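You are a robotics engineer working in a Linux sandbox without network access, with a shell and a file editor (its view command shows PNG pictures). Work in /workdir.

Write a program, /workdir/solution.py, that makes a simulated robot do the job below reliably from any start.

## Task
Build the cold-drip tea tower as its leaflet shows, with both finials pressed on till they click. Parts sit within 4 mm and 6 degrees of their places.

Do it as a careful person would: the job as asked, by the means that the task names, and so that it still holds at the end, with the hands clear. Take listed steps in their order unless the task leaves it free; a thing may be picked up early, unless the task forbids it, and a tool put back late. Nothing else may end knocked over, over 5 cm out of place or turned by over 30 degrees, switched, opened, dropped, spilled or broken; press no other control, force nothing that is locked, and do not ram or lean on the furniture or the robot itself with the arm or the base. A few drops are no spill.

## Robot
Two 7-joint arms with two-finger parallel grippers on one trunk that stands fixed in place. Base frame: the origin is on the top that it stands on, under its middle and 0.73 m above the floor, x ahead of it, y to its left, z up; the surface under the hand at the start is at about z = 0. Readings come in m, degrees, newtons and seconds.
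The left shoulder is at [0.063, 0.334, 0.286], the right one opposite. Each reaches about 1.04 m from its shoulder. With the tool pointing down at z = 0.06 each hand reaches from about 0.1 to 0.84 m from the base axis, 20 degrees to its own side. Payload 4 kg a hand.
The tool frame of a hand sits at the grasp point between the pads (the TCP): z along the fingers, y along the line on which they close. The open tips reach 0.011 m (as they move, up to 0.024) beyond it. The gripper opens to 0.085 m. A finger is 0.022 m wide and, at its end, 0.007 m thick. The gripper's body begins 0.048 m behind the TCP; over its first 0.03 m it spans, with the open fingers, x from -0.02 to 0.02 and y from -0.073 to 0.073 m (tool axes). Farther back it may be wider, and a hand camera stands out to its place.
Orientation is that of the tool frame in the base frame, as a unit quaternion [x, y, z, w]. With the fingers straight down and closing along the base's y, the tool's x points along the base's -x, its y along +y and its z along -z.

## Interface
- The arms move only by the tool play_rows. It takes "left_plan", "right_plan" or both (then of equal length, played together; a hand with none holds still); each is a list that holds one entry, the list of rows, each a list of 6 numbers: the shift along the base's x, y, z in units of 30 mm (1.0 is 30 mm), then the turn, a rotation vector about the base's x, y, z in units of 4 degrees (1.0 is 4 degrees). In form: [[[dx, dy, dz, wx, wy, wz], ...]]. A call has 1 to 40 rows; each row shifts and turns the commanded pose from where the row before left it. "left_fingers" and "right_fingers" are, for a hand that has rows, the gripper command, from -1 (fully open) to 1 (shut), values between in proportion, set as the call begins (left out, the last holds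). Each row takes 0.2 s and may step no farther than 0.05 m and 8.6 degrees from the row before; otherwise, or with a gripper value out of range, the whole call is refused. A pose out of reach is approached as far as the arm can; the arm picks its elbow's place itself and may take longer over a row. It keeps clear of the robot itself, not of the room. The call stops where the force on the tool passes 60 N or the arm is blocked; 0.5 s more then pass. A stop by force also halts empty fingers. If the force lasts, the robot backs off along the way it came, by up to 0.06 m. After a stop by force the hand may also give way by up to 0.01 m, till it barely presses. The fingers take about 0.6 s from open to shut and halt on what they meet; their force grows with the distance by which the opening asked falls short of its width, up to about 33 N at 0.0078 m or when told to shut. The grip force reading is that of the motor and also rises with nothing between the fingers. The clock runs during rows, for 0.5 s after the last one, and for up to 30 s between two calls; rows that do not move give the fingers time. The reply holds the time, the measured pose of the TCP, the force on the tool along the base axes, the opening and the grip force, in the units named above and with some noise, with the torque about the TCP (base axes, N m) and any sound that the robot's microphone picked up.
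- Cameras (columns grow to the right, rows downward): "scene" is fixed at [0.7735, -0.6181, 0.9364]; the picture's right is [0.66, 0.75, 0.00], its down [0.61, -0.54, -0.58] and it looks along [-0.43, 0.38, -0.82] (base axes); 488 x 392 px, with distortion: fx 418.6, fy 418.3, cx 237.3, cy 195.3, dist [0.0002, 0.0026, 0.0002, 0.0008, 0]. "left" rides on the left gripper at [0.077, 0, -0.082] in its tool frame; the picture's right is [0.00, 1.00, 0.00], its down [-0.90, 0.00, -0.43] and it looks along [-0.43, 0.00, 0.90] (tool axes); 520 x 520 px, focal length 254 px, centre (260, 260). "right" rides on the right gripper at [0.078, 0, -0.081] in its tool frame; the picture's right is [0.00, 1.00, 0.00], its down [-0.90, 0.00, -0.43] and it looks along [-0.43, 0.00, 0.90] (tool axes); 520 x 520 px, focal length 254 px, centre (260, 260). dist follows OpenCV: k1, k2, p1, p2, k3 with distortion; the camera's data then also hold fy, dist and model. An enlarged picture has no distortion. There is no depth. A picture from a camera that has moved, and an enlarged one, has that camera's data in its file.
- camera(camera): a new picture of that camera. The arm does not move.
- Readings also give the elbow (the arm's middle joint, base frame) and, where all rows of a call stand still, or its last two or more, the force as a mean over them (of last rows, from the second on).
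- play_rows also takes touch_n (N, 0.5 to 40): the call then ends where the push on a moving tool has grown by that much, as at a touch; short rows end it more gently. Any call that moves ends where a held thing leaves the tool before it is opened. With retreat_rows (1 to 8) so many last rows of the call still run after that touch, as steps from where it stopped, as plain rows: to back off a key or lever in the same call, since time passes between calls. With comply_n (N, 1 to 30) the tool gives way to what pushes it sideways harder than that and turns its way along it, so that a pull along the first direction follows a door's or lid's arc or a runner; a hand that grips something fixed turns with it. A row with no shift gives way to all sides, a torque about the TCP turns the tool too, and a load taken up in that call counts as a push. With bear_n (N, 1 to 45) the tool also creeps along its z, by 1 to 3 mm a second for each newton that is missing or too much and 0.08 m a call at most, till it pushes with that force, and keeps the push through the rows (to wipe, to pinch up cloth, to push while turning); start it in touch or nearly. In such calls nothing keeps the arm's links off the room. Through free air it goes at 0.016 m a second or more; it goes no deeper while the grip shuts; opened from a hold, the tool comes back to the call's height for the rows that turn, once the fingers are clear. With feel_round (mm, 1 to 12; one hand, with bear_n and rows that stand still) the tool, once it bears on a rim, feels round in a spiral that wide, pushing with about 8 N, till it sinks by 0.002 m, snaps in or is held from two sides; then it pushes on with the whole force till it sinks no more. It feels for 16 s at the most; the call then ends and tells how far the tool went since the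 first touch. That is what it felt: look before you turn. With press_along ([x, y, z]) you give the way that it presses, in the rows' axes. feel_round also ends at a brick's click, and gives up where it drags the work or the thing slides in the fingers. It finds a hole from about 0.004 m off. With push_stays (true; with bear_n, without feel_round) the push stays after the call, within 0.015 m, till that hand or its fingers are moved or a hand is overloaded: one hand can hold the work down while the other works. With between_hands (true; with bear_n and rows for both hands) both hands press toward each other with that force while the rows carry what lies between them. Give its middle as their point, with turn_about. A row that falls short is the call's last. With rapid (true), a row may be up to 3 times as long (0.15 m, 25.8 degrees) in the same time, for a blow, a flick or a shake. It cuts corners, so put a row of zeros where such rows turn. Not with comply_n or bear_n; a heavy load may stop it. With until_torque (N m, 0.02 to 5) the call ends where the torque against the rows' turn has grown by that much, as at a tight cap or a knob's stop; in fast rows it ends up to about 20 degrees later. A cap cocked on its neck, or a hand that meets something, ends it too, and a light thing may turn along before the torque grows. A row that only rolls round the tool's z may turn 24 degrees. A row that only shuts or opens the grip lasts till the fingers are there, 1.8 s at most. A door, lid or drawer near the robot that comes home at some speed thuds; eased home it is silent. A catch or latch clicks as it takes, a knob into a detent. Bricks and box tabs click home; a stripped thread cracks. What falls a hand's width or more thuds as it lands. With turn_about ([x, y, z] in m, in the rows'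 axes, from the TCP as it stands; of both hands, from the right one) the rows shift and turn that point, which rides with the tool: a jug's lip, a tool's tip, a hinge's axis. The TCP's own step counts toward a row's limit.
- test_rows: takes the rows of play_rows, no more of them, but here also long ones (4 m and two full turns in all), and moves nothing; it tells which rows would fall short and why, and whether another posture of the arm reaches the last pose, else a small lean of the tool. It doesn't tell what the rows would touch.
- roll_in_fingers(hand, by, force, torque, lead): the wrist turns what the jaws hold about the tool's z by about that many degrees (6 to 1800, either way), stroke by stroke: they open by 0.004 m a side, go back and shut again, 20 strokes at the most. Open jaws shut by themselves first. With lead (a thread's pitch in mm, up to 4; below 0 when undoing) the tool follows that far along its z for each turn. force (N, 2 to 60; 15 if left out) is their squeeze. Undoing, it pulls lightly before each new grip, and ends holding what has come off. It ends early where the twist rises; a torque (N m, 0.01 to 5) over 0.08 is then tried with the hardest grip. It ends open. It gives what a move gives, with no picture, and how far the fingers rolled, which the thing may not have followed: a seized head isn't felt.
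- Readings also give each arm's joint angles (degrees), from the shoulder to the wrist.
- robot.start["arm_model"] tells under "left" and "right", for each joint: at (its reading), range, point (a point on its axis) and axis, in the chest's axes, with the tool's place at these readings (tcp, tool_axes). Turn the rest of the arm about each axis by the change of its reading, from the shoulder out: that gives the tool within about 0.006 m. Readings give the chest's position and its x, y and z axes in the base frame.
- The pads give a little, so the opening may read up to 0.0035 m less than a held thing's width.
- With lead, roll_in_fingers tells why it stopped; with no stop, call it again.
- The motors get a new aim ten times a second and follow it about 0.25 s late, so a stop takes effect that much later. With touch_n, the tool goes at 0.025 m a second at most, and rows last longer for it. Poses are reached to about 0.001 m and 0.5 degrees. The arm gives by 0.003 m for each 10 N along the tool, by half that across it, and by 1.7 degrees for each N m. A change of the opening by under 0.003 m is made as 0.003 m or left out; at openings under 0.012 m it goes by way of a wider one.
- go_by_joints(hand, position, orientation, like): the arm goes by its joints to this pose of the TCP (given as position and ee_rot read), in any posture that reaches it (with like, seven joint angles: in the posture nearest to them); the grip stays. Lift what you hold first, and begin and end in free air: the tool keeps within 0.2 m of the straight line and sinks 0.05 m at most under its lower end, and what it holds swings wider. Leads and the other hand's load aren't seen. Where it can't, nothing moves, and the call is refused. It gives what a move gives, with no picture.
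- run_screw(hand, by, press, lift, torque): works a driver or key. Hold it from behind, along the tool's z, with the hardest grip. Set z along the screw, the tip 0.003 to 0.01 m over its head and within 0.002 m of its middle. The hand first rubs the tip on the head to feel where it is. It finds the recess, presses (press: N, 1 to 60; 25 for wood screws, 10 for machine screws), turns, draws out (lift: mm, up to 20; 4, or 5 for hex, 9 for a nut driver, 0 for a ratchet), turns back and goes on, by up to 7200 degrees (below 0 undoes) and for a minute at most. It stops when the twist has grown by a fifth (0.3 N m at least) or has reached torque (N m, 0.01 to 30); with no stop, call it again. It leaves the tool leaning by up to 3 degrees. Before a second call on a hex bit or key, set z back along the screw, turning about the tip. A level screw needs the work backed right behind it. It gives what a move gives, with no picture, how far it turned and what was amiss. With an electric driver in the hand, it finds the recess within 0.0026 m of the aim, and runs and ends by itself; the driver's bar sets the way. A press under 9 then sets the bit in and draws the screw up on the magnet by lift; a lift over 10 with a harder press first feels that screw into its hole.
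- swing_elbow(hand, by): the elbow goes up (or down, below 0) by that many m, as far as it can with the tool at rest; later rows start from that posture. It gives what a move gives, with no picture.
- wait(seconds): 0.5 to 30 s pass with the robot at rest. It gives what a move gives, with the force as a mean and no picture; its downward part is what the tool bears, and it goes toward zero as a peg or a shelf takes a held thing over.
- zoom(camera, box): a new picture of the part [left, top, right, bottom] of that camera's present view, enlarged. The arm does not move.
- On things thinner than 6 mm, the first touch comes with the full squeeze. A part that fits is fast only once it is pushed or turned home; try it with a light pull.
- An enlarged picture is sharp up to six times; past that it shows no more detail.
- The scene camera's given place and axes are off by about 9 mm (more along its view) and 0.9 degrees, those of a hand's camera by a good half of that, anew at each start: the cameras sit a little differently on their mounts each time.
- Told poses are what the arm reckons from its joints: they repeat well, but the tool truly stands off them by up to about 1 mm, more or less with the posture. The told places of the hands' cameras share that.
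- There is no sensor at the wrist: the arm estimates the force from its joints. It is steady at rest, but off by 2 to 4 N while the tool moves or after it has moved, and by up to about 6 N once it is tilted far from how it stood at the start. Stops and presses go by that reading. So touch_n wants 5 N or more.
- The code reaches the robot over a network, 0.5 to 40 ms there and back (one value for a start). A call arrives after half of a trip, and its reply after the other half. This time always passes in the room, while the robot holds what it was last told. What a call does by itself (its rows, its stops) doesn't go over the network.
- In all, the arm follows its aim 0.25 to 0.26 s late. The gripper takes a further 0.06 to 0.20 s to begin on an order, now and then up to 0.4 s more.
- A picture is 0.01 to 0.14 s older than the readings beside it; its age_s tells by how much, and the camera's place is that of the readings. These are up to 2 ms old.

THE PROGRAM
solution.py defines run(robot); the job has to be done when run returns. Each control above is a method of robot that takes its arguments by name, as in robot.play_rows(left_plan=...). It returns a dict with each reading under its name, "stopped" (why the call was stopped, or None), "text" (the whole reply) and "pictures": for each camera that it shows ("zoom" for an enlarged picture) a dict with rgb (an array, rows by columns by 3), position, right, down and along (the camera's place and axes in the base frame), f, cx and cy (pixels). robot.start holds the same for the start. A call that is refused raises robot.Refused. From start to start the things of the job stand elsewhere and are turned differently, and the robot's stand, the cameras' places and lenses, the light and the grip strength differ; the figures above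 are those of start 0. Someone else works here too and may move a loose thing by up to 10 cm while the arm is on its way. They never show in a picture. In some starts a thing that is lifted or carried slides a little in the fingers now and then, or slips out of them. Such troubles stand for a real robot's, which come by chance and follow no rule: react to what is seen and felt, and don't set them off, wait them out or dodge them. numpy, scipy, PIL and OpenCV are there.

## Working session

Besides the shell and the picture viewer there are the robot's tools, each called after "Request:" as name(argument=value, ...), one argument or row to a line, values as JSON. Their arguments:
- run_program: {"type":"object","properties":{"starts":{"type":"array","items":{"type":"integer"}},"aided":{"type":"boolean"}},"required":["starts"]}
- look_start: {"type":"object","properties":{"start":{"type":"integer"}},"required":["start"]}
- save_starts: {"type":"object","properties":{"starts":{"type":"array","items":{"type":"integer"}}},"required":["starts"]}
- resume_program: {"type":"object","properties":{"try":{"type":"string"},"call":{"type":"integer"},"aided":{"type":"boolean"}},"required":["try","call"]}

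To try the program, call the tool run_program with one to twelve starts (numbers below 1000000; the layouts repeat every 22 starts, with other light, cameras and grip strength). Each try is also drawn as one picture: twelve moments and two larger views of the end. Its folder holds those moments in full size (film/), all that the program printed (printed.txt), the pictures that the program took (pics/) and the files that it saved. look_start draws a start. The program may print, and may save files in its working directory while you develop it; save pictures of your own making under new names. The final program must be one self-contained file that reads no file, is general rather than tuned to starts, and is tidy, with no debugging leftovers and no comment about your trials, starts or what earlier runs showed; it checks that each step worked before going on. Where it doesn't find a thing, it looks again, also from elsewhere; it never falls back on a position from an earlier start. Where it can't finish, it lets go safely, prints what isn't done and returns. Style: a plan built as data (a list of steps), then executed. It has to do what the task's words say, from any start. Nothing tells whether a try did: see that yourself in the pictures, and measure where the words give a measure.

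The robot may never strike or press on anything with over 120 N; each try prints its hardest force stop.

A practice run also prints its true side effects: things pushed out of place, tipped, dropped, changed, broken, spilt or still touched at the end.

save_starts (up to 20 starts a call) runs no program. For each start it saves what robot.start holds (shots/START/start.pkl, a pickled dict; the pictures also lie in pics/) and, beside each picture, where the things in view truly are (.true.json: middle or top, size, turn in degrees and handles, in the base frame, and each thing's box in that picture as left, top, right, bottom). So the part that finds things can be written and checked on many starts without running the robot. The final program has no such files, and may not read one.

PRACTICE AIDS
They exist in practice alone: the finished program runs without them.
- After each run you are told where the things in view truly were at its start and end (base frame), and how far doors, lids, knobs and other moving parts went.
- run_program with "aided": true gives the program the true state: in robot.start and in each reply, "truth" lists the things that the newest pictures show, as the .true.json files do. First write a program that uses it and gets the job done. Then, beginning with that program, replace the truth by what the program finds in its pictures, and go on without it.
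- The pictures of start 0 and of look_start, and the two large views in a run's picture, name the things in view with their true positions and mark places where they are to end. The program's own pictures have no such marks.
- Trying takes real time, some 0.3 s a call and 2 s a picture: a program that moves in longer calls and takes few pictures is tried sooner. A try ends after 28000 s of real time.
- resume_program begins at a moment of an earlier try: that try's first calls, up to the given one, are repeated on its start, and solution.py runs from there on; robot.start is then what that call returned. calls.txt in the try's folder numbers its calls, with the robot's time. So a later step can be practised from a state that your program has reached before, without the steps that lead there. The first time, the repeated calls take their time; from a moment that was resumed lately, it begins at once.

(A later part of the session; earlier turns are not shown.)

```bash
cd /workdir/dev; cat src/30_arm.py src/40_bench.py
```

```text
# ---------------------------------------------------------------- arms: reach and clearance

FULL_OPENING = 85
MAST = [rod([0, 0, 0], [0, 0, 60], 52), box(np.eye(4), [0, 0, 75], (48, 32, 25)),
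        box(np.eye(4), [-25, 0, 108], (100, 30, 22)), rod([0, 0, 100], [-230, 0, 1000], 26)]
# The edges of an open finger's pad that the hand's camera sees, in the tool frame.
PAD_LINES = (((11, 49.05, -25), (11, 49.05, 5)), ((11, 43.9, -25), (11, 43.9, 5)), ((-11, 42.5, -24), (-11, 42.5, 4)),
             ((11, 44.5, -26.4), (11, 49, -26.4)), ((-6, 42.5, 11), (6, 42.5, 11)), ((9.5, 44, 9.7), (9.5, 48.5, 9.7)))
# The ranges of the joints: with the elbow up, the third joint being zero, and with the elbow drifting aside.
JOINT_LIMITS = np.array([[-165, 165], [-35, 100], [12, 141], [-150, 150], [12, 114], [-160, 160]])
DRIFT_LIMITS = ((-170, -60, -65, 8, -170, 8, -170), (170, 115, 65, 144, 170, 116, 170))
DRIFT = 28                        # of the third joint, beyond which the elbow is put up again
# The links as spheres: how far along from the elbow to the wrist or to the shoulder, and the radius.
FOREARM = np.array([(0, 92), (0.2, 70), (0.4, 60), (0.6, 60), (0.8, 60)])
UPPER_ARM = np.array([(0.15, 85), (0.3, 70), (0.45, 62)])
WRIST = np.array([(-26, 50), (26, 50)])       # along the axis of its bend


def finger_tip(opening):
    """How far the finger tips reach beyond the grasp point."""
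    return np.sqrt(57.15 ** 2 - (36.8 - (FULL_OPENING - opening) / 2) ** 2) - 32.7


def hand_spheres(opening):
    """The hand as spheres (x, y, z, radius) in the tool frame."""
    tip, pad = finger_tip(opening), opening / 2
    finger = [(x, pad + 3, tip - 3, 3) for x in (-8, 0, 8)]
    finger += [(x, pad + 7, tip - back, 7) for x in (-5, 5) for back in (14, 24, 34)]
    finger += [(x, y, z, 13) for x in (-7, 7) for y, z in
               ((pad + 9, tip - 49), (pad + 20, tip - 56), (pad / 2 + 38, -68), (56, -86), (26, -63), (8, -61))]
    finger += [(62, 27, -152, 27)]
    body = [(0, 0, z, 44) for z in range(-122, -320, -38)]
    body += [(0, 0, -92, 26), (-38, 0, -96, 20), (-38, 0, -116, 20), (85, 0, -100, 25), (55, 0, -118, 12)]
    return np.array(body + finger + [(x, -y, z, r) for x, y, z, r in finger], float)


def finger_blocks(tool, opening):
    """The fingers and the palm, as they stand in the way of the hand's camera."""
    tip, pad = finger_tip(opening), opening / 2
    blocks = [box(tool, [0, 0, -100], (38, 50, 37))]
    for side in (-1, 1):
        root, knuckle = np.array([0, side * 12.7, -84]), np.array([0, side * (pad + 7), tip - 51])
        link = rod(root, knuckle, 6.5)
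        blocks += [box(tool, [0, side * (pad + 3.7), tip - 19], (11, 3.7, 19)),
                   box(tool, [0, side * (pad + 10), tip - 34], (13.5, 7, 25)),
                   box(tool, [0, side * (pad + 30), tip - 72], (15, 23, 30)),
                   Block(tool @ link.frame, (6.5, 20, link.half[2] + 6))]
    return blocks


def tool_axes(poses):
    """The tool's axes, as columns, at these hand poses."""
    ahead, tilt = level(poses[..., 3]), np.radians(poses[..., 4:5])
    x = ahead * np.cos(tilt) - UP * np.sin(tilt)
    z = -ahead * np.sin(tilt) - UP * np.cos(tilt)
    return np.stack([x, np.cross(z, x), z], -1)


def tool_frame(pose):
    frame = np.eye(4)
    frame[:3, :3], frame[:3, 3] = tool_axes(pose), pose[:3]
    return frame


def pose_of(frame):
    heading, along = heading_of(frame[:3, 1]) + 90, frame[:3, 2]
    return np.array([*frame[:3, 3], heading, np.degrees(np.arctan2(-along @ level(heading), -along[2]))])


def pose_with(point_in_tool, point, heading, tilt):
    """The hand pose that brings a point of the tool frame to a point of the room."""
    pose = np.array([0, 0, 0, heading, tilt], float)
    pose[:3] = point - tool_axes(pose) @ point_in_tool
    return pose


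def straight(start, goal, stride):
    """The poses, a row apart, that lead straight from one pose to another."""
    change = goal - start
    change[3] = wrap(change[3])
    rows = int(max(np.linalg.norm(change[:3]) / stride, np.linalg.norm(change[3:]) / 7)) + 1
    return start + change * np.arange(1, rows + 1)[:, None] / rows


def shifted(poses, shift):
    return poses + np.append(shift, [0, 0])


def raised(poses, height):
    return shifted(poses, UP * height)


def grip_of(pose, thing):
    """A part's frame in the tool frame, once the pads have squared it up and have it midway between them."""
    grip, sideways = np.linalg.inv(tool_frame(pose)) @ thing.frame, np.array([0.0, 1.0, 0.0])
    by_ends = abs(grip[1, 2]) > 0.7
    height = thing.kind.pinched_at(by_ends)
    pinch = placed(grip, UP * height) * [1, 0, 1]
    y, z = np.copysign(1, grip[1, 1]) * sideways, unit(grip[:3, 2] * [1, 0, 1])
    if by_ends:
        y, z = UP, np.copysign(1, grip[1, 2]) * sideways
    grip[:3] = np.column_stack([np.cross(y, z), y, z, pinch - height * z])
    return grip


def least_gap(points, radii, blocks, skip):
    """The least gap, up to 60, between the blocks and each set of spheres; a few of them tell which sets are near."""
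    gap = np.full(len(points), 60.0)
    for block in blocks:
        near = block.distance(points[:, ::skip]).min(1) < 150
        if near.any():
            gap[near] = np.minimum(gap[near], (block.distance(points[near]) - radii).min(1))
    return gap


def hand_gap(poses, hand, blocks):
    """The least gap between the blocks and the spheres of a hand, per pose."""
    return least_gap(poses[:, None, :3] + hand[:, :3] @ tool_axes(poses).transpose(0, 2, 1), hand[:, 3], blocks, 4)


class Arm:
    """One arm: its geometry, where it stands and what it holds."""

    def __init__(self, name, start):
        self.name = name
        model = start["arm_model"][name]
        points = 1000 * (np.array(model["point"] + [model["tcp"]]) + start["chest position"])
        self.start_points, self.start_axes, self.start_joints = points, np.array(model["axis"]), model["at"]
        self.start_turn = np.transpose(model["tool_axes"])
        self.shoulder = np.array([points[0, 0], points[0, 1], points[1, 2]])
        self.upper, self.fore, self.hand = np.linalg.norm(points[[3, 5, 7]] - points[[1, 3, 5]], axis=1)
        self.sense = -np.sign(model["axis"][0][2])    # the right arm is the left one's mirror image
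        self.mount = np.eye(4)                        # how the camera truly sits, against what is told
        self.datum = np.eye(4)                        # brings the camera's told place into line with the tool's
        self.held = None
        self.grip = None                              # the held part's frame in the tool frame
        self.span = None                              # the opening at which that part is held
        self.source = None                            # the pose in which it was gripped
        self.barred = []                              # poses that have not worked out during this step
        self.read(start)
        self.aim = self.frame                         # where the tool was last told to go
        self.camera = np.linalg.inv(self.frame) @ View(start["pictures"][name], self).told
        self.focal = start["pictures"][name]["f"]

    def read(self, reply):
        self.frame = np.eye(4)
        self.frame[:3, :3] = Rotation.from_quat(reply[self.name + "_ee_rot"]).as_matrix()
        self.frame[:3, 3] = 1000 * np.array(reply[self.name + "_position"])
        self.opening = 1000 * reply[self.name + "_opening"]
        self.force = np.array(reply[self.name + "_wrist_force"])
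        self.joints = np.array(reply[self.name + "_joint angles"], float)
        if self.held:
            self.held.frame = self.frame @ self.grip

    def take(self, thing):
        """Let a part ride with the tool."""
        self.held, self.grip, self.span = thing, grip_of(self.pose, thing), self.opening
        self.source = self.pose
        thing.frame = self.frame @ self.grip

    @property
    def pose(self):
        return pose_of(self.frame)

    def posture(self, poses):
        """Joint angles (the third is left out: it is zero), elbow and wrist, elbow up."""
        axes = tool_axes(poses)
        wrist = poses[..., :3] - self.hand * axes[..., 2]
        reach = wrist - self.shoulder
        bearing, out = heading_of(reach), np.hypot(reach[..., 0], reach[..., 1])
        cosine = (out ** 2 + reach[..., 2] ** 2 - self.upper ** 2 - self.fore ** 2) / (2 * self.upper * self.fore)
        bend = np.arccos(np.clip(cosine, -1, 1))
        lift = np.arctan2(out, reach[..., 2]) - np.arctan2(self.fore * np.sin(bend),
                                                           self.upper + self.fore * np.cos(bend))
        ahead = level(bearing)
        elbow = self.shoulder + self.upper * (ahead * np.sin(lift)[..., None] + UP * np.cos(lift)[..., None])
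        along, side = unit(wrist - elbow), np.cross(UP, ahead)
        turn = np.stack([np.cross(side, along), side, along], -2) @ axes
        angles = np.degrees([lift, bend, np.arctan2(turn[..., 1, 2], turn[..., 0, 2]),
                             np.arccos(np.clip(turn[..., 2, 2], -1, 1)),
                             np.arctan2(-turn[..., 2, 1], turn[..., 2, 0])])
        return np.stack([-bearing, *angles], -1), elbow, wrist

    def joint_angles(self, pose):
        angles = self.posture(pose)[0]
        return np.insert(angles * [self.sense, 1, 1, self.sense, 1, self.sense], 2, 0)

    def joint_room(self, poses):
        """How far the tightest joint stays from its limit."""
        angles = self.posture(poses)[0]
        return np.minimum(angles - JOINT_LIMITS[:, 0], JOINT_LIMITS[:, 1] - angles).min(-1)

    def chain(self, joints):
        """At these joint angles: a point on each joint's axis and the grasp point, the axes, and the tool's axes."""
        points, axes, turn = self.start_points.copy(), self.start_axes.copy(), self.start_turn
        for i, angle in enumerate(np.radians(joints - self.start_joints)):
            swing = cv2.Rodrigues(axes[i] * angle)[0]
            points[i + 1:] = points[i] + (points[i + 1:] - points[i]) @ swing.T
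            axes[i + 1:], turn = axes[i + 1:] @ swing.T, swing @ turn
        return points, axes, turn

    def follow(self, poses):
        """Joint angles and elbow along these poses, taken with the least joint motion, till the posture turns odd."""
        joints, track = self.joints, []
        low, high = np.minimum(DRIFT_LIMITS[0], joints - 3), np.maximum(DRIFT_LIMITS[1], joints + 3)
        points, axes, turn = self.chain(joints)
        for pose in poses:
            jacobian = np.vstack([np.cross(axes, points[7] - points[:7]).T / 1000, axes.T])
            wanted = np.append((pose[:3] - points[7]) / 1000, cv2.Rodrigues(tool_axes(pose) @ turn.T)[0])
            joints = joints + np.degrees(jacobian.T @ np.linalg.solve(jacobian @ jacobian.T + 1e-5 * np.eye(6), wanted))
            if track and ((joints < low) | (joints > high)).any():
                break
            points, axes, turn = self.chain(joints)
            track.append((joints, points[3]))
        return map(np.array, zip(*track))

    def most_drift(self, joints, pose, blocks):
        """How far the elbow may drift aside at a pose: only a little if that brings the links near to something."""
        aside, up = self.link_gap(np.array([pose, pose]), blocks, [self.chain(joints)[0][3], self.posture(pose)[1]])
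        return DRIFT if aside > up - 10 else 8

    def can_unfold(self, joints, pose, hand, blocks):
        """Whether there is room to go from these joint angles to the elbow-up posture, while the hand strays."""
        chains = [self.chain(between) for between in np.linspace(joints, self.joint_angles(pose), 7)]
        poses = np.array([pose_of(np.column_stack([turn, points[7]])) for points, _, turn in chains])
        elbows = np.array([points[3] for points, _, _ in chains])
        stray = np.linalg.norm(poses[:, :3] - poses[0, :3], axis=1).max()
        return (self.joint_room(pose) > 0 and self.link_gap(poses, blocks, elbows).min() > 0
                and hand_gap(poses, hand, blocks).min() > min(20 + stray, 50))

    def laden(self, opening):
        """The hand and what it holds, as spheres in the tool frame."""
        load = placed(self.grip, surface_points(self.held.kind)) if self.held else np.zeros((0, 3))
        return np.vstack([hand_spheres(opening), np.column_stack([load, np.zeros(len(load))])])

    def link_gap(self, poses, blocks, elbow=None):
        """The least gap between the blocks and the arm's links, per pose; the elbow is up unless it is given."""
        _, elbow_up, wrist = self.posture(poses)
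        elbow = elbow_up if elbow is None else elbow
        bend = unit(np.cross(wrist - elbow, tool_axes(poses)[..., 2]))
        points = [elbow + (wrist - elbow) * t for t in FOREARM[:, 0]] + [wrist + bend * side for side in WRIST[:, 0]]
        points += [elbow + (self.shoulder - elbow) * t for t in UPPER_ARM[:, 0]]
        return least_gap(np.stack(points, 1), np.vstack([FOREARM, WRIST, UPPER_ARM])[:, 1], blocks, 1)

    def pedestal(self):
        x, y, z = self.shoulder
        return [rod([x, y, 0], [x, y, z + 50], 58), rod([x, y, z - 110], [x, y, z + 65], 85)]

    def blocks(self, pose):
        """This arm at a pose, as an obstacle for the other one."""
        _, elbow, wrist = self.posture(pose)
        frame = tool_frame(pose)
        return [rod(self.shoulder, elbow + 60 * unit(elbow - self.shoulder), 90),
                rod(elbow, wrist + 50 * unit(wrist - elbow), 90),
                rod(placed(frame, [25, 0, 50]), placed(frame, [25, 0, -350]), 115)]

    def polar(self, pose):
        """A pose as distance and bearing from the shoulder, z, heading against the bearing, and tilt."""
        out = pose[:2] - self.shoulder[:2]
        return np.array([np.hypot(*out), heading_of(out), pose[2], wrap(pose[3] - heading_of(out)), pose[4]])

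    def from_polar(self, polar):
        polar = np.asarray(polar, float)
        place = self.shoulder[:2] + polar[..., :1] * level(polar[..., 1])[..., :2]
        return np.concatenate([place, polar[..., 2:3], polar[..., 1:2] + polar[..., 3:4], polar[..., 4:]], -1)

    def sweep(self, corners):
        """Poses, a row apart, along arcs about the shoulder through these polar corners, with a pause at each."""
        legs = []
        for a, b in itertools.pairwise(corners):
            d = b - a
            length = np.linalg.norm([d[0], np.radians(d[1]) * max(a[0], b[0]), d[2]])
            rows = max(length / 36, np.hypot(d[1] + d[3], d[4]) / 7.5, abs(d[1]) / 7.5)
            legs += [np.linspace(a, b, int(np.ceil(rows)) + 1)] * bool(rows > 0.001)
        return self.from_polar(np.vstack(legs or corners))

# ---------------------------------------------------------------- the bench and what stands on it

TABLE_DEPTH = 800
LOOSE_HEIGHT = 130                # nothing loose stands taller than this


def carpet(height):
    """A block over the whole table."""
    return Block(frame_at([0, 0, height - 500]), (3000, 3000, 500))
< truncated lines 287-380 >
... the part of its holder."""
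    if thing.lying:
        return 50
    return max(slide_room(thing.kind) + 22, 60)


def resting(thing):
    """The frame in which a part that is let go comes to rest: the nearest of its stances."""
    lean, z = min(thing.kind.stances, key=lambda stance: abs(stance[0] - thing.lean) + abs(stance[1] - thing.foot[2]))
    return frame_at([*thing.foot[:2], z], heading_of(thing.axis) if lean else thing.heading, lean)


def grasps(thing):
    """The hand poses that take hold of a part, and costs for how far they are from its plainest grasp."""
    kind, tip = thing.kind, finger_tip(thing.kind.width)
    turns = (0, 180) if kind.slab or thing.lying else range(0, 360, 15)
    if kind is FINIAL and thing.lying:          # it can also be gripped askew, or by its ends
        turns += (-20, 20, 160, 200, 90, 270)
    lower_down = (0, 26, 52) if thing.lying and kind in COLUMNS else (0,)
    poses, costs = [], []
    for turn, tilt, down in itertools.product(turns, TILTS if thing.upright else TILTS + STEEP_TILTS, lower_down):
        aside = np.clip(tilt / 7.5, -4, 4)
        cosine, side_drop = np.cos(np.radians(tilt)), (11 - abs(aside)) * abs(np.sin(np.radians(tilt)))
        askew = abs(level(thing.heading + turn + 90) @ thing.axis)
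        if thing.upright:
            depth = 6
            point = thing.foot + thing.axis * (kind.grip_low + depth * cosine + side_drop)
            costs.append((tilt / 20) ** 2 + 10 * askew)
        else:
            point = thing.foot + thing.axis * (kind.pinched_at(turn % 180 == 90) - down)
            depth = min((min(point[2], kind.width / 2) - (4 if thing.tumbled else 2) - side_drop) / cosine, 15)
            costs.append((tilt / 50) ** 2 + askew + down / 10)
        poses.append(pose_with([aside, 0, tip - depth], point, thing.heading + turn, tilt))
    return np.array(poses), np.array(costs)


def upright_tilt(grip):
    """The hand's tilt at which a part, held so, stands upright."""
    return np.degrees(np.arctan2(-grip[0, 2], -grip[2, 2]))


def placements(kind, grip, seat):
    """The hand poses that put a part, held so, upright on a seat."""
    headings = heading_of(seat[:3, 0]) + np.arange(0, 360, 180 if kind.slab else 15)
    return np.array([pose_with(grip[:3, 3], seat[:3, 3], heading, upright_tilt(grip)) for heading in headings])


def awkwardness(arm, poses, opening, rise, blocks):
    """A cost for working at each pose and up to a height over it; infinite where that can't be done."""
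    column = np.stack([raised(poses, height) for height in np.linspace(0, rise, 4)], 1)
    room, hand = arm.joint_room(column).min(1), hand_spheres(opening)
    for barred in arm.barred:
        apart = np.column_stack([(poses - barred)[:, :2], wrap(poses - barred)[:, 3:]])
        room[(np.abs(apart) < (25, 25, 20, 8)).all(1)] = 0
    cost = np.full(len(poses), np.inf)
    able = np.flatnonzero(room > 0)
    if len(able):
        spread = column[able].reshape(-1, 5)
        gap = np.minimum(hand_gap(spread, hand, blocks), arm.link_gap(spread, blocks)).reshape(len(able), -1).min(1)
        gap = np.minimum(gap, hand_gap(poses[able], hand, [carpet(0)]) + 8)
        _, lift, _, _, bend, twist = arm.posture(poses[able])[0].T
        cost[able] = np.where(gap < 2.5, np.inf, 20 / np.clip(gap, 2.5, 30) + 8 / (np.minimum(room[able], 30) + 2)
                              + (twist / 130) ** 2 + (np.minimum(lift - 10, 0) / 20) ** 2
                              + (np.minimum(bend - 50, 0) / 15) ** 2)
    return cost


def placement_costs(bench, arm, thing, grip, seat):
    poses = placements(thing.kind, grip, seat)
    if abs(poses[0, 4]) > 92:
        return poses, np.full(len(poses), np.inf)
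    rise = max(thing.kind.plunge + 35, lift_height(Thing(thing.kind, seat)) - 10)
    costs = awkwardness(arm, poses, ready_opening(thing.kind), rise, bench.obstacles(arm, thing))
    return poses, costs + (poses[:, 4] / 60) ** 2


def holds(bench, thing):
    """The holds (cost, arm, grasp) that can be taken on a part, the best first."""
    found, (poses, oddness) = [], grasps(thing)
    for arm in bench.arms:
        costs = awkwardness(arm, poses, ready_opening(thing.kind), lift_height(thing), bench.obstacles(arm, thing))
        found += [(cost, arm, pose) for cost, pose in zip(costs + oddness, poses) if np.isfinite(cost)]
    return sorted(found, key=lambda hold: hold[0])


def turning_holds(bench, thing, lean):
    """The holds (cost, arm, grasp, the hand's tilt) by which a part can be put on the table with this lean."""
    found = []
    for cost, arm, grasp in holds(bench, thing):
        grip, as_it_is = grip_of(grasp, thing), abs(thing.lean - lean) < 10
        tilt = grasp[4] if as_it_is else min(wrap(upright_tilt(grip) + np.array([lean, -lean])), key=abs)
        if abs(tilt) < 68 and (as_it_is or abs(grip[1, 2]) < 0.05):
            found.append((cost + (tilt / 40) ** 2, arm, grasp, tilt))
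    return sorted(found, key=lambda hold: hold[0])


def best_way(bench, things, seat):
    """The best way (cost, thing, arm, grasp) to take one of these parts and put it on a seat, or None."""
    found, onward = [], {}
    for thing in things:
        for cost, arm, grasp in holds(bench, thing) if thing.upright or thing.kind is not FINIAL else []:
            grip = grip_of(grasp, thing)
            key = thing, arm, round(upright_tilt(grip)), round(np.linalg.norm(grip[:3, 3]) / 10)
            if key not in onward:
                onward[key] = placement_costs(bench, arm, thing, grip, seat)[1].min()
            if np.isfinite(onward[key]):
                found.append((cost + onward[key], thing, arm, grasp))
    return min(found, key=lambda way: way[0], default=None)


def free_spots(bench, thing, few, used):
    """The few best spots (cost, point) to put a part down on: roomy ones, near, and away from those already used."""
    cells = GRID[::10, ::10]
    spots = np.vstack([thing.middle * [1, 1, 0], cells[bench.on_table(cells, 70) & (cells[..., 0] > 60)]])
    blocks = bench.fixtures() + bench.bounds() + [block for other in bench.things() if other is not thing
                                                  for block in other.blocks()]
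    room = np.min([block.distance(spots + UP * 20) for block in blocks], axis=0) - thing.kind.radius
    costs = np.maximum(100 - room, 0) / 40 + np.linalg.norm(spots - thing.middle, axis=1) / 150
    costs += 4 * sum(np.linalg.norm(spots - spot, axis=1) < 70 for spot in used)
    return [(costs[i], spots[i]) for i in np.argsort(costs) if room[i] > 25][:few]


def shifts(bench, thing, stance, few):
    """Ways (cost, arm, grasp, hand pose) to put a part on one of a few spots in a stance; the best first."""
    found, spots = {}, free_spots(bench, thing, few, bench.used_spots if stance[0] else [])
    height = Thing(thing.kind, frame_at(UP * stance[1], 0, stance[0])).middle[2]
    places = list(itertools.product(range(len(spots)), range(0, 360, 30)))
    for cost, arm, grasp, tilt in turning_holds(bench, thing, stance[0])[:5] if spots else []:
        held = Thing(thing.kind, grip_of(grasp, thing))
        turned = -heading_of(tool_axes(np.array([0, 0, 0, 0, tilt])) @ held.axis) if stance[0] else 0
        poses = np.array([pose_with(held.middle, spots[i][1] + UP * height, turn + turned, tilt) for i, turn in places])
        costs = cost + awkwardness(arm, poses, ready_opening(thing.kind), 60, bench.obstacles(arm, thing))
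        for (i, turn), total, pose in zip(places, costs, poses):
            outcome = i, turn if stance[0] else 0
            if total + spots[i][0] < found.get(outcome, [np.inf])[0]:
                found[outcome] = total + spots[i][0], arm, grasp, pose
    return sorted(found.values(), key=lambda way: way[0])


def way_back(bench, arm):
    """The pose that puts a held part back where it came from, or if that is barred, likewise on a free spot."""
    held, thing = Thing(arm.held.kind, arm.grip), Thing(arm.held.kind, tool_frame(arm.source) @ arm.grip)
    spots, height = free_spots(bench, thing, 12, [thing.middle * [1, 1, 0]]), np.ptp(thing.points[:, 2]) / 2
    places = list(itertools.product(spots, range(0, 360, 30)))
    poses = np.array([arm.source] + [pose_with(held.middle, spot + UP * height, turn, arm.source[4])
                                     for (_, spot), turn in places])
    costs = awkwardness(arm, poses, ready_opening(thing.kind), 60, bench.obstacles(arm))
    return poses[np.argmin(costs + ([-20] + [cost for (cost, _), _ in places]))]


def best_shift(bench, thing, seat, last=False):
    """The best way (cost, thing, arm, grasp, hand pose) to put a part down so that it can be seated, or None.

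    A part is stood up; if that is hard where it lies, it is first laid down another way, unless this is the last go.
    """
    start = thing.frame

    def followed_up(ways):
        for cost, arm, grasp, pose in ways:
            thing.frame = tool_frame(pose) @ grip_of(grasp, thing)
            onward = best_way(bench, [thing], seat) or thing.lying and best_shift(bench, thing, seat, True)
            thing.frame = start
            if onward:
                yield cost + onward[0], thing, arm, grasp, pose

    found = []
    for stance in sorted(thing.kind.stances):
        lays = 0 < stance[0] < 180 and not (last or thing.upright or any(way[0] < 15 for way in found))
        if stance == (0, 0) or lays:
            ways = shifts(bench, thing, stance, 2 if last else 30)
            found += itertools.islice(followed_up(ways[:80]), 1 if last else 8)
    return min(found, key=lambda way: way[0], default=None)


def vantage(bench, arm, point, turn, tilt, distance, clear_of):
    """A pose, over a height and as near as can be to the wished one, from which the camera sees a point."""
    wishes = np.array(list(itertools.product(range(-100, 101, 25), range(-30, 31, 15), (0, 50, 100))))
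    bearing = heading_of(point - arm.shoulder)
    poses = np.array([pose_with([60, 0, distance + back - 82], point, bearing + a, b) for a, b, back in wishes])
    costs = awkwardness(arm, poses, arm.opening, 0, bench.obstacles(arm) + [carpet(clear_of)])
    costs += (((wishes - [turn, tilt, 0]) / [25, 15, 60]) ** 2).sum(1) + np.where(poses[:, 0] > -20, 0, np.inf)
    if np.isinf(costs.min()):
        raise NoPath(f"the {arm.name} hand cannot look there")
    return poses[costs.argmin()]


def grown_ways(start, end, clear, chance):
    """Chains of polar corners from start to end, found by growing two trees of clear legs towards each other."""
    scale = np.array([1, 8, 1, 2, 4])
    low = [200, min(start[1], end[1]) - 25, LOOSE_HEIGHT, -170, -50]
    high = [750, max(start[1], end[1]) + 25, 520, 170, 30]

    def nearest(tree, corner):
        return min(tree, key=lambda branch: np.linalg.norm((branch[-1] - corner) * scale))

    def pruned(corners):
        """The corners without those that can be cut."""
        far = next(i for i in range(len(corners) - 1, 0, -1) if i == 1 or clear([corners[0], corners[i]]))
        return corners[:1] + (pruned(corners[far:]) if far < len(corners) - 1 else corners[-1:])

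    trees = [[start]], [[end]]
    for side in (0, 1) * 250:
        aim = chance.uniform(low, high)
        branch = nearest(trees[side], aim)
        step = (aim - branch[-1]) * (chance.uniform(size=5) < 0.7)
        corner = branch[-1] + step * min(chance.uniform(60, 300) / (np.linalg.norm(step * scale) + 1), 1)
        if clear([branch[-1], corner]):
            trees[side].append(branch + [corner])
            other = nearest(trees[1 - side], corner)
            if clear([corner, other[-1]]):
                yield pruned((branch + [corner] + other[::-1])[::1 - 2 * side])


def route(arm, goal, hand, blocks):
    """Poses, a row apart, that lead the arm and its load clear of the blocks to a goal; None if there are none.

    Between its ends the way keeps above all that may stand loose on the table.
    Where the elbow would drift too far for the room at the goal, it ends early, in a place to put the elbow up.
    """
    start, end, ends = arm.polar(arm.pose), arm.polar(goal), np.array([arm.pose, goal])
    blocks, cruise = blocks + [carpet(0)], LOOSE_HEIGHT + 40 + (arm.held.kind.grip_low if arm.held else 0)
    end_elbows, end_gaps = np.array([arm.chain(arm.joints)[0][3], arm.posture(goal)[1]]), hand_gap(ends, hand, blocks)
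    least_room = min(0, arm.joint_room(ends).min() - 1)
    least_link_gap = min(10, arm.link_gap(ends, blocks, end_elbows).min() - 3)

    def over(corner, z):
        """The corner, raised towards z as far as the arm can follow."""
        for height in np.arange(max(z, corner[2]), corner[2], -20):
            if arm.joint_room(arm.from_polar([*corner[:2], height, *corner[3:]])) > 0:
                return np.array([*corner[:2], height, *corner[3:]])
        return corner

    def free(poses, elbows=None):
        """Whether each pose has the wanted gap, or near the ends as much as they have."""
        away = np.linalg.norm(poses[:, None, :3] - ends[:, :3], axis=2)
        needed = np.minimum((end_gaps - 1.5 + 0.12 * np.maximum(away - 50, 0)).min(1), wanted)
        return (hand_gap(poses, hand, blocks) >= needed) & (arm.link_gap(poses, blocks, elbows) >= least_link_gap)

    def clear(corners):
        poses = arm.sweep(corners)
        between = np.linalg.norm(poses[:, None, :2] - ends[:, :2], axis=2).min(1) > 70
        return ((poses[between, 2] > cruise - 1).all() and arm.joint_room(poses).min() >= least_room
                and free(poses).all())

    def followed(corners):
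        """A cost for the rows that are left over or for a drifted elbow, and the rows to go through these corners."""
        rows = arm.sweep(corners)
        fine = np.vstack([np.linspace(a, b, 3, endpoint=False) for a, b in itertools.pairwise(rows)] + [rows[-1:]])
        joints, elbows = arm.follow(fine)
        passed = np.logical_and.accumulate(free(fine[:len(elbows)], elbows)).sum()
        drift = abs(joints[-1, 2]) if passed == len(fine) else np.inf
        if drift < arm.most_drift(joints[-1], goal, blocks):
            return 0, rows
        roomy = hand_gap(rows, hand, blocks) > 25
        for i in range((passed - 1) // 3, 2, -1):
            if roomy[i] and abs(joints[3 * i, 2]) > 8 and arm.can_unfold(joints[3 * i], rows[i], hand, blocks):
                return len(rows) - 1 - i, rows[:i + 1]
        return 2 * drift, rows

    plain = [[start, end]] + [[start, over(start, z), over(end, z), end] for z in range(int(cruise), 520, 40)]
    for seed, wanted in enumerate((30, 14, 10)):
        grown, ways = grown_ways(start, end, clear, np.random.default_rng(seed)), []
        for cost, rows in map(followed, itertools.islice(filter(clear, itertools.chain(plain, grown)), 14)):
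            if cost < 6:
                return rows
            ways += [(cost, rows)] * bool(np.isfinite(cost))
        if ways:
            return min(ways, key=lambda way: way[0])[1]
    return None
```

```bash
cd /workdir/dev; sed -n 1,106p src/40_bench.py; cat src/55_find.py src/60_rig.py
```

```text
# ---------------------------------------------------------------- the bench and what stands on it

TABLE_DEPTH = 800
LOOSE_HEIGHT = 130                # nothing loose stands taller than this


def carpet(height):
    """A block over the whole table."""
    return Block(frame_at([0, 0, height - 500]), (3000, 3000, 500))


@dataclass
class Bench:
    """What is known of the table and of the things on it."""
    arms: list
    edge: np.ndarray = None       # on the table's front edge, x along it, y away from the wall
    leaflet: Thing = None
    base: Thing = None
    holders: list = field(default_factory=list)
    loose: list = field(default_factory=list)
    built: dict = field(default_factory=dict)
    used_spots: list = field(default_factory=list)
    mistaken: list = field(default_factory=list)      # parts that were missed in their places during this step

    def fixtures(self):
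        """The blocks of what stands fast on the table."""
        blocks = MAST + [block for arm in self.arms for block in arm.pedestal()]
        if self.leaflet:
            length, width, _ = LEAFLET.slab
            blocks.append(box(self.leaflet.frame, [0, 0, -14], (length + 6, width + 8, 20)))
            blocks.append(box(frame_at(self.leaflet.foot, self.leaflet.heading), [90, 0, -10], (35, width, 130)))
        return blocks

    def bounds(self):
        """The blocks of the wall and of the stretch of the table that holds other people's things."""
        if self.edge is None:
            return []
        return [box(self.edge, [0, -TABLE_DEPTH - 215, 500], (2000, 200, 1000)),
                box(self.edge, [-1000, -430, 40], (840, 250, 40))]

    def on_table(self, points, margin=0):
        """Whether each point is over the stretch of the table that belongs to the job."""
        along, out, _ = np.moveaxis(within(self.edge, points), -1, 0)
        return (np.abs(along - 340) < 480 - margin) & (np.abs(out + TABLE_DEPTH / 2) < TABLE_DEPTH / 2 - margin)

    def tower(self):
        return [self.base, *self.built.values()]

    def things(self):
        return [thing for thing in [*self.tower(), *self.holders, *self.loose] if thing]

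    def forget_setbacks(self):
        for record in [self.mistaken] + [arm.barred for arm in self.arms]:
            record.clear()

    def other(self, arm):
        return next(a for a in self.arms if a is not arm)

    def park_pose(self, arm):
        """Where an idle arm waits: the left one beside the table, the right one over the leaflet."""
        along = 0 if self.edge is None else heading_of(self.edge[:3, 0])
        return arm.from_polar([380, along + (65 if arm.name == "left" else 14), 430, 0, 0])

    def obstacles(self, arm, without=None, parked=True):
        """All that an arm has to keep clear of, but for the table top."""
        other = self.other(arm)
        return (self.fixtures() + self.bounds() + other.blocks(self.park_pose(other) if parked else other.pose)
                + [block for thing in self.things() if thing is not without for block in thing.blocks()])

    def supports(self, step):
        """The parts that take the part of a step, by the x of their places."""
        if step.on is BASE:
            return {0: self.base}
        return {done.x: thing for done, thing in self.built.items() if done.kind is step.on and step.x in (0, done.x)}

    def seat(self, step):
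        """Where the part of a step has to go, as the parts under it stand."""
        supports = self.supports(step)
        feet = np.array([thing.foot + self.base.frame[:3, 0] * (step.x - x) for x, thing in supports.items()])
        heading = self.base.heading
        if len(supports) == 2:
            heading = heading_of(supports[PEG_X].foot - supports[-PEG_X].foot)
        return frame_at([*feet.mean(0)[:2], self.base.foot[2] + step.z], heading)


# ---------------------------------------------------------------- choosing grasps and paths

TILTS = (0, -15, 15, -30, 30, -42)
STEEP_TILTS = (22, 38, 44, -50, -58)


def ready_opening(kind):
    """How far the fingers open to reach round a part and to let go of it."""
    return min(FULL_OPENING, kind.width + 18)


def slide_room(kind):
    """How far an upright part can slide down before it leaves the fingers."""
    return kind.height - kind.grip_low


def lift_height(thing):
    """How far over its grasp the hand is clear of a part, and the part of its holder."""
    if thing.lying:
        return 50

# ---------------------------------------------------------------- finding things by their colour

# Brightness, red against green and green against blue, as logarithms against the table's, and their spreads.
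SHADES = [
    ("table", (0, 0, 0), (0.15, 0.03, 0.045)),
    ("table", (-0.3, 0.05, 0.05), (0.2, 0.035, 0.05)),
    ("beech", (0.2, -0.06, -0.06), (0.08, 0.02, 0.03)),
    ("glass", (-0.14, -0.13, -0.13), (0.14, 0.06, 0.055)),
    ("slate", (-0.47, -0.2, -0.32), (0.18, 0.035, 0.04)),
    ("walnut", (-0.48, 0.17, 0.02), (0.24, 0.06, 0.12)),
    ("walnut", (-0.2, 0.04, -0.18), (0.16, 0.06, 0.08)),
    ("brass", (-0.2, 0.06, 0.55), (0.45, 0.15, 0.25)),
    ("leaves", (-0.92, -0.23, -0.13), (0.2, 0.06, 0.08)),
    ("paper", (0.35, -0.19, -0.3), (0.25, 0.04, 0.05)),
    ("paper", (0.1, -0.17, -0.27), (0.3, 0.05, 0.06)),
    ("other", (-0.8, -0.1, -0.15), (0.6, 0.25, 0.25)),
]
TINTS = sorted({tint for tint, _, _ in SHADES})
GROUPS = TINTS + ["not wood"]
TINT_GROUPS = np.column_stack([np.eye(len(TINTS)), [tint not in ("table", "beech") for tint in TINTS]])
CELL, LAYER = 4, 8
GRID = np.mgrid[-240:900:CELL, -760:520:CELL, :1][..., 0].transpose(1, 2, 0).astype(float)


def tint_shares(view, blocks):
    """For each pixel the share, in percent, that each tint has in it; all zero where one of the blocks shows."""
    logs = np.log(cv2.GaussianBlur(view.rgb.astype(np.float32), None, 0.7) + 4)
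    shades = np.dstack([logs.mean(2), logs[..., 0] - logs[..., 1], logs[..., 1] - logs[..., 2]])
    wooden = (np.abs(shades - [5.2, 0.3, 0.4]) < [0.85, 0.2, 0.2]).all(2)
    shares = np.zeros((*wooden.shape, len(TINTS)), np.float32)
    if wooden.any():
        shades -= np.median(shades[wooden], axis=0)
        for tint, mean, spread in SHADES:
            odds = np.exp(-0.5 * (((shades - mean) / spread) ** 2).sum(2)) / np.prod(spread) ** 0.7
            shares[..., TINTS.index(tint)] += odds + 1e-3 * (tint == "other")
        shares /= shares.sum(2, keepdims=True)
    pixels = (np.mgrid[:104, :104].T + 0.5) * len(wooden) / 104
    rays = unit(np.dstack([pixels - view.centre, np.full((104, 104), view.focal)])) @ view.frame[:3, :3].T
    far = view.eye + rays * view.eye[2] / np.maximum(-rays[..., 2:], 0.1)
    hidden = np.any([block.hides(view.eye, far, 3) for block in view.fingers + view.load + blocks], axis=0)
    shares[cv2.resize(hidden.astype(np.uint8), wooden.shape, interpolation=cv2.INTER_NEAREST) > 0] = 0
    return np.round(100 * shares).astype(np.uint8)


def probes(kind, lying, stress=2):
    """Points in a part, with weights that sum to 1, and points just beside it, with weights that sum to -1.

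    The weights grow with a power of the part's radius there.
    """
    if kind.slab:
        spread = np.array(list(itertools.product(np.linspace(-1, 1, 8), np.linspace(-1, 1, 8))))
        rim = spread[np.abs(spread).max(1) == 1]
        flat = np.vstack([spread * np.subtract(kind.slab[:2], 5), rim * np.add(kind.slab[:2], 8)])
        weights = np.append(np.full(len(spread), 1 / len(spread)), np.full(len(rim), -1 / len(rim)))
        return np.column_stack([flat, np.full(len(flat), kind.slab[2])]), weights
    heights = np.linspace(2 if lying or kind.tint == "glass" else max(kind.grip_low - 8, 2), kind.height - 2, 8)
    radii = np.interp(heights, *np.transpose(kind.profile)[::-1])
    weights = radii ** stress / (radii ** stress).sum()
    rings = [*zip(0.6 * radii, heights, weights), *zip(radii + 8, heights, -weights * (1 - 0.3 * lying))]
    rings += [(3, -7, -0.15), (3, kind.height + 7, -0.15)] * lying
    return np.vstack([circle(r, z, count=8) for r, z, _ in rings]), np.repeat([ring[2] / 8 for ring in rings], 8)


class Survey:
    """What several views together show of the room over the table, besides some blocks that are known."""

    def __init__(self, views, blocks, screens=None):
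        self.views, self.screens = views, blocks if screens is None else screens
        self.shares = [tint_shares(view, blocks) for view in views]
        self.layers = {}

    def layer(self, tint, z):
        """Over GRID, how much the views speak for a tint at a height: from -0.3 to 0.7, and 0 where unseen."""
        z = LAYER * round(z / LAYER)
        if z not in self.layers:
            total = np.zeros((*GRID.shape[:2], len(TINTS)), np.float32)
            for view, shares in zip(self.views, self.shares):
                pixels = view.project(GRID + UP * z)
                shown = view.shows(pixels)
                columns, rows = np.round(pixels[shown]).astype(int).T
                total[shown] += shares[rows, columns]
            seen = total.sum(2, keepdims=True)
            votes = total @ TINT_GROUPS
            self.layers[z] = np.round(100 * (votes - 0.3 * seen) / (seen + 100)).astype(np.int8)
        return self.layers[z][..., GROUPS.index(tint)] * np.float32(0.01)

    def table_edge(self):
        """The frame of the table's front edge, where the wood ends to the robot's left or ahead."""
        wood = (self.layer("table", 0) + self.layer("beech", 0)).ravel()
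        seen = wood != 0
        drops = []
        for heading in range(10, 120):
            strips = np.clip(GRID.reshape(-1, 3)[seen] @ level(heading) // CELL, 0, 160).astype(int)
            summed = np.cumsum(np.bincount(strips, wood[seen] + 0.1, 161))
            drops += [(2 * summed[i] - summed[i - 10] - summed[i + 10], heading, i + 1) for i in range(60, 150)]
        _, heading, strip = max(drops)
        return frame_at(level(heading) * strip * CELL, heading - 90)

    def candidates(self, kind, stance, allowed, few):
        """The few best places (score, thing) for a part that rests so, among the allowed cells of GRID."""
        lying = stance[0] % 180 != 0
        points, weights = probes(kind, lying)
        tint = "not wood" if lying and kind.tint in ("glass", "leaves") else kind.tint
        span = 360 if lying else 180 if kind.slab else 1
        frames = [stood(kind, stance, np.zeros(3), heading)
                  for heading in np.arange(0, span, np.clip(450 / max(kind.radius, kind.height / 2), 3, 15))]
        best, which, found = np.zeros(GRID.shape[:2]), np.zeros(GRID.shape[:2], int), []
        for index, frame in enumerate(frames):
            score = sum(weight * np.roll(self.layer(tint, point[2]), -np.rint(point[:2] / CELL).astype(int), (0, 1))
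                        for weight, point in zip(weights.tolist(), placed(frame, points)))
            better = allowed & (score > best)
            best[better], which[better] = score[better], index
        while len(found) < few and best.max() > 0.08:
            cell = np.unravel_index(best.argmax(), best.shape)
            thing = Thing(kind, frame_at(GRID[cell]) @ frames[which[cell]])
            found.append((best[cell], thing))
            best[np.linalg.norm(GRID - GRID[cell], axis=2) < max(30, 1.5 * min(kind.slab[:2] or [kind.radius]))] = 0
        return found

    def tumbled(self, thing):
        """Near a rod, the place and attitude (score, thing) for which the tints speak most."""
        kind, chance = thing.kind, np.random.default_rng(0)
        (points, weights), grip = probes(kind, True, 1), UP * kind.grip_lying
        tint = "not wood" if kind is NEEDLE else kind.tint
        volume = np.dstack([self.layer(tint, z) for z in range(0, LOOSE_HEIGHT, LAYER)])
        pivots, turns = np.tile(placed(thing.frame, grip), (1500, 1)), Rotation.identity(1500)
        for shift, turn in zip(np.geomspace(20, 1, 7), np.geomspace(90, 1.5, 7)):
            pivots = pivots + chance.normal(0, shift, pivots.shape)
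            turns = Rotation.from_rotvec(chance.normal(0, turn, pivots.shape), degrees=True) * turns
            spread = pivots[:, None] + (points - grip) @ turns.as_matrix().transpose(0, 2, 1)
            scores = weights @ map_coordinates(volume, ((spread - GRID[0, 0]) / [CELL, CELL, LAYER]).T, order=1)
            best = np.argsort(-scores)[:50].repeat(30)
            pivots, turns = pivots[best], turns[best]
        return scores.max(), Thing(kind, aimed(pivots[0], turns[0].apply(UP)) @ frame_at(-grip))

    def sharpest(self, point, few=7):
        """The few views that show a point the largest."""
        views = [view for view in self.views if view.shows(view.project(point), 10)
                 and not any(block.hides(view.eye, point) for block in view.fingers + self.screens)]
        return sorted(views, key=lambda view: np.linalg.norm(view.eye - point))[:few]

    def places(self, kind, few, allowed, any_way):
        """Likely places (score, thing) for a part, in its usual stance or in any way that it may have fallen."""
        places = [place for stance in kind.stances[:None if any_way else 1]
                  for place in self.candidates(kind, stance, allowed, few)]
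        if any_way and kind in RODS:
            places += [self.tumbled(thing) for _, thing in sorted(places, key=lambda place: -place[0])[:few]]
        return [place for place in places if place[0] > 0.15]

    def find(self, kinds, allowed, known, any_way, mistaken):
        """As many parts of these kinds as the views plainly show in the allowed cells, apart from the known things.

        A place counts for less each time that it has already proved mistaken.
        """
        rated, kinds, found = [], list(kinds), []
        for kind in dict.fromkeys(kinds):
            for score, thing in self.places(kind, kinds.count(kind) + 3, allowed, any_way):
                quality = fit_loose(self.sharpest(thing.middle), thing, np.clip(kind.radius / 2, 8, 13), self.screens)
                quality -= 0.1 * sum(old.kind is kind and thing.apart(old) < 10 for old in mistaken)
                if quality > 0.3:
                    rated.append((quality + score / 4 - 0.08 * thing.tumbled, thing))
        for _, thing in sorted(rated, key=lambda pair: -pair[0]):
            if thing.kind in kinds and not any(overlap(thing, other) for other in known + found):
                kinds.remove(thing.kind)
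                found.append(thing)
        return found


def overlap(a, b):
    """Whether two things would have to share their room; rods may lean on one another, or stand in the rack."""
    def inside(thing, other):
        points = np.linspace(thing.foot, thing.top, 9)
        if not {a.kind, b.kind} <= RODS | {RACK}:
            points = np.vstack([points, thing.points])
        return (np.min([block.distance(points) for block in other.blocks()], axis=0) < -3).sum()

    for part, holder in ((a, b), (b, a)):
        if holder.kind is REST:
            return False
        if holder.kind is RACK and part.kind in RODS:
            return inside(part, holder) > 2 * (part.foot[2] > 3)
    return inside(a, b) + inside(b, a) > 0

# ---------------------------------------------------------------- the robot's controls

PICTURE_SIZE = 520


class Rig:
    """The robot's controls in this program's units; it keeps the arms' readings up to date."""

    def __init__(self, robot):
        self.robot = robot
        self.arms = [Arm(name, robot.start) for name in ("left", "right")]
        self.snaps = 0            # how often a push fit was heard to go home

    def call(self, control, **arguments):
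        try:
            reply = getattr(self.robot, control)(**arguments)
        except self.robot.Refused as refusal:
            raise Setback(f"{control} was refused: {refusal}") from refusal
        self.snaps += "heard: snap" in reply["text"]
        for arm in self.arms:
            if arm.name + "_position" in reply:
                arm.read(reply)
        return reply

    def picture(self, arm, around=None, margin=0):
        """A picture from a hand's camera, enlarged to hold the points around, if given, with a margin."""
        if around is None:
            return View(self.call("camera", camera=arm.name)["pictures"][arm.name], arm)
        local = within(arm.frame @ arm.camera @ arm.mount, around)
        local = np.vstack([local + [shift, shift, 0] for shift in (-margin, margin)])
        pixels = np.clip(local[:, :2] / np.maximum(local[:, 2:], 1) * arm.focal + PICTURE_SIZE / 2, 0, PICTURE_SIZE)
        low, high = pixels.min(0), pixels.max(0)
        size = np.clip((high - low).max(), PICTURE_SIZE / 6, PICTURE_SIZE)
        corner = np.clip((low + high - size) / 2, 0, PICTURE_SIZE - size)
        window = np.floor(corner).astype(int).tolist() + (np.floor(corner) + int(size)).astype(int).tolist()
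        return View(self.call("zoom", camera=arm.name, box=window)["pictures"]["zoom"], arm)

    def play(self, arm, poses, opening=None, **options):
        """Play one row for each pose, forty to a call, till a call is stopped."""
        frames = np.array([arm.aim] + [tool_frame(pose) for pose in poses])
        turns = Rotation.from_matrix(frames[1:, :3, :3] @ frames[:-1, :3, :3].transpose(0, 2, 1))
        rows = np.hstack([np.diff(frames[:, :3, 3], axis=0) / 30, turns.as_rotvec(degrees=True) / 4])
        if opening is not None:
            options[arm.name + "_fingers"] = float(1 - 2 * opening / FULL_OPENING)
        for first in range(0, len(rows), 40):
            reply = self.call("play_rows", **{arm.name + "_plan": [rows[first:first + 40].tolist()]}, **options)
            if reply["stopped"] or "out of reach" in reply["text"]:
                arm.aim = arm.frame
                return reply
        astray = np.linalg.norm(arm.frame[:3, 3] - frames[-1, :3, 3]) > 2
        arm.aim = blended(frames[-1], arm.frame, 0 if "touch_n" in options else 1 if astray else 0.5)
        return reply

    def line(self, arm, goal, stride=30, **options):
        """Go straight to a pose near by."""
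        return self.play(arm, straight(pose_of(arm.aim), goal, stride), **options)

    def fingers(self, arm, opening):
        self.call("play_rows", **{arm.name + "_plan": [[[0] * 6]],
                                  arm.name + "_fingers": float(1 - 2 * opening / FULL_OPENING)})

    def unfold(self, arm, pose):
        """Go to a pose by the joints, into the posture with the elbow up."""
        reply = self.call("go_by_joints", hand=arm.name, position=(pose[:3] / 1000).tolist(),
                          orientation=Rotation.from_matrix(tool_axes(pose)).as_quat().tolist(),
                          like=arm.joint_angles(pose).tolist())
        arm.aim = arm.frame if reply["stopped"] else tool_frame(pose)
        return reply
```

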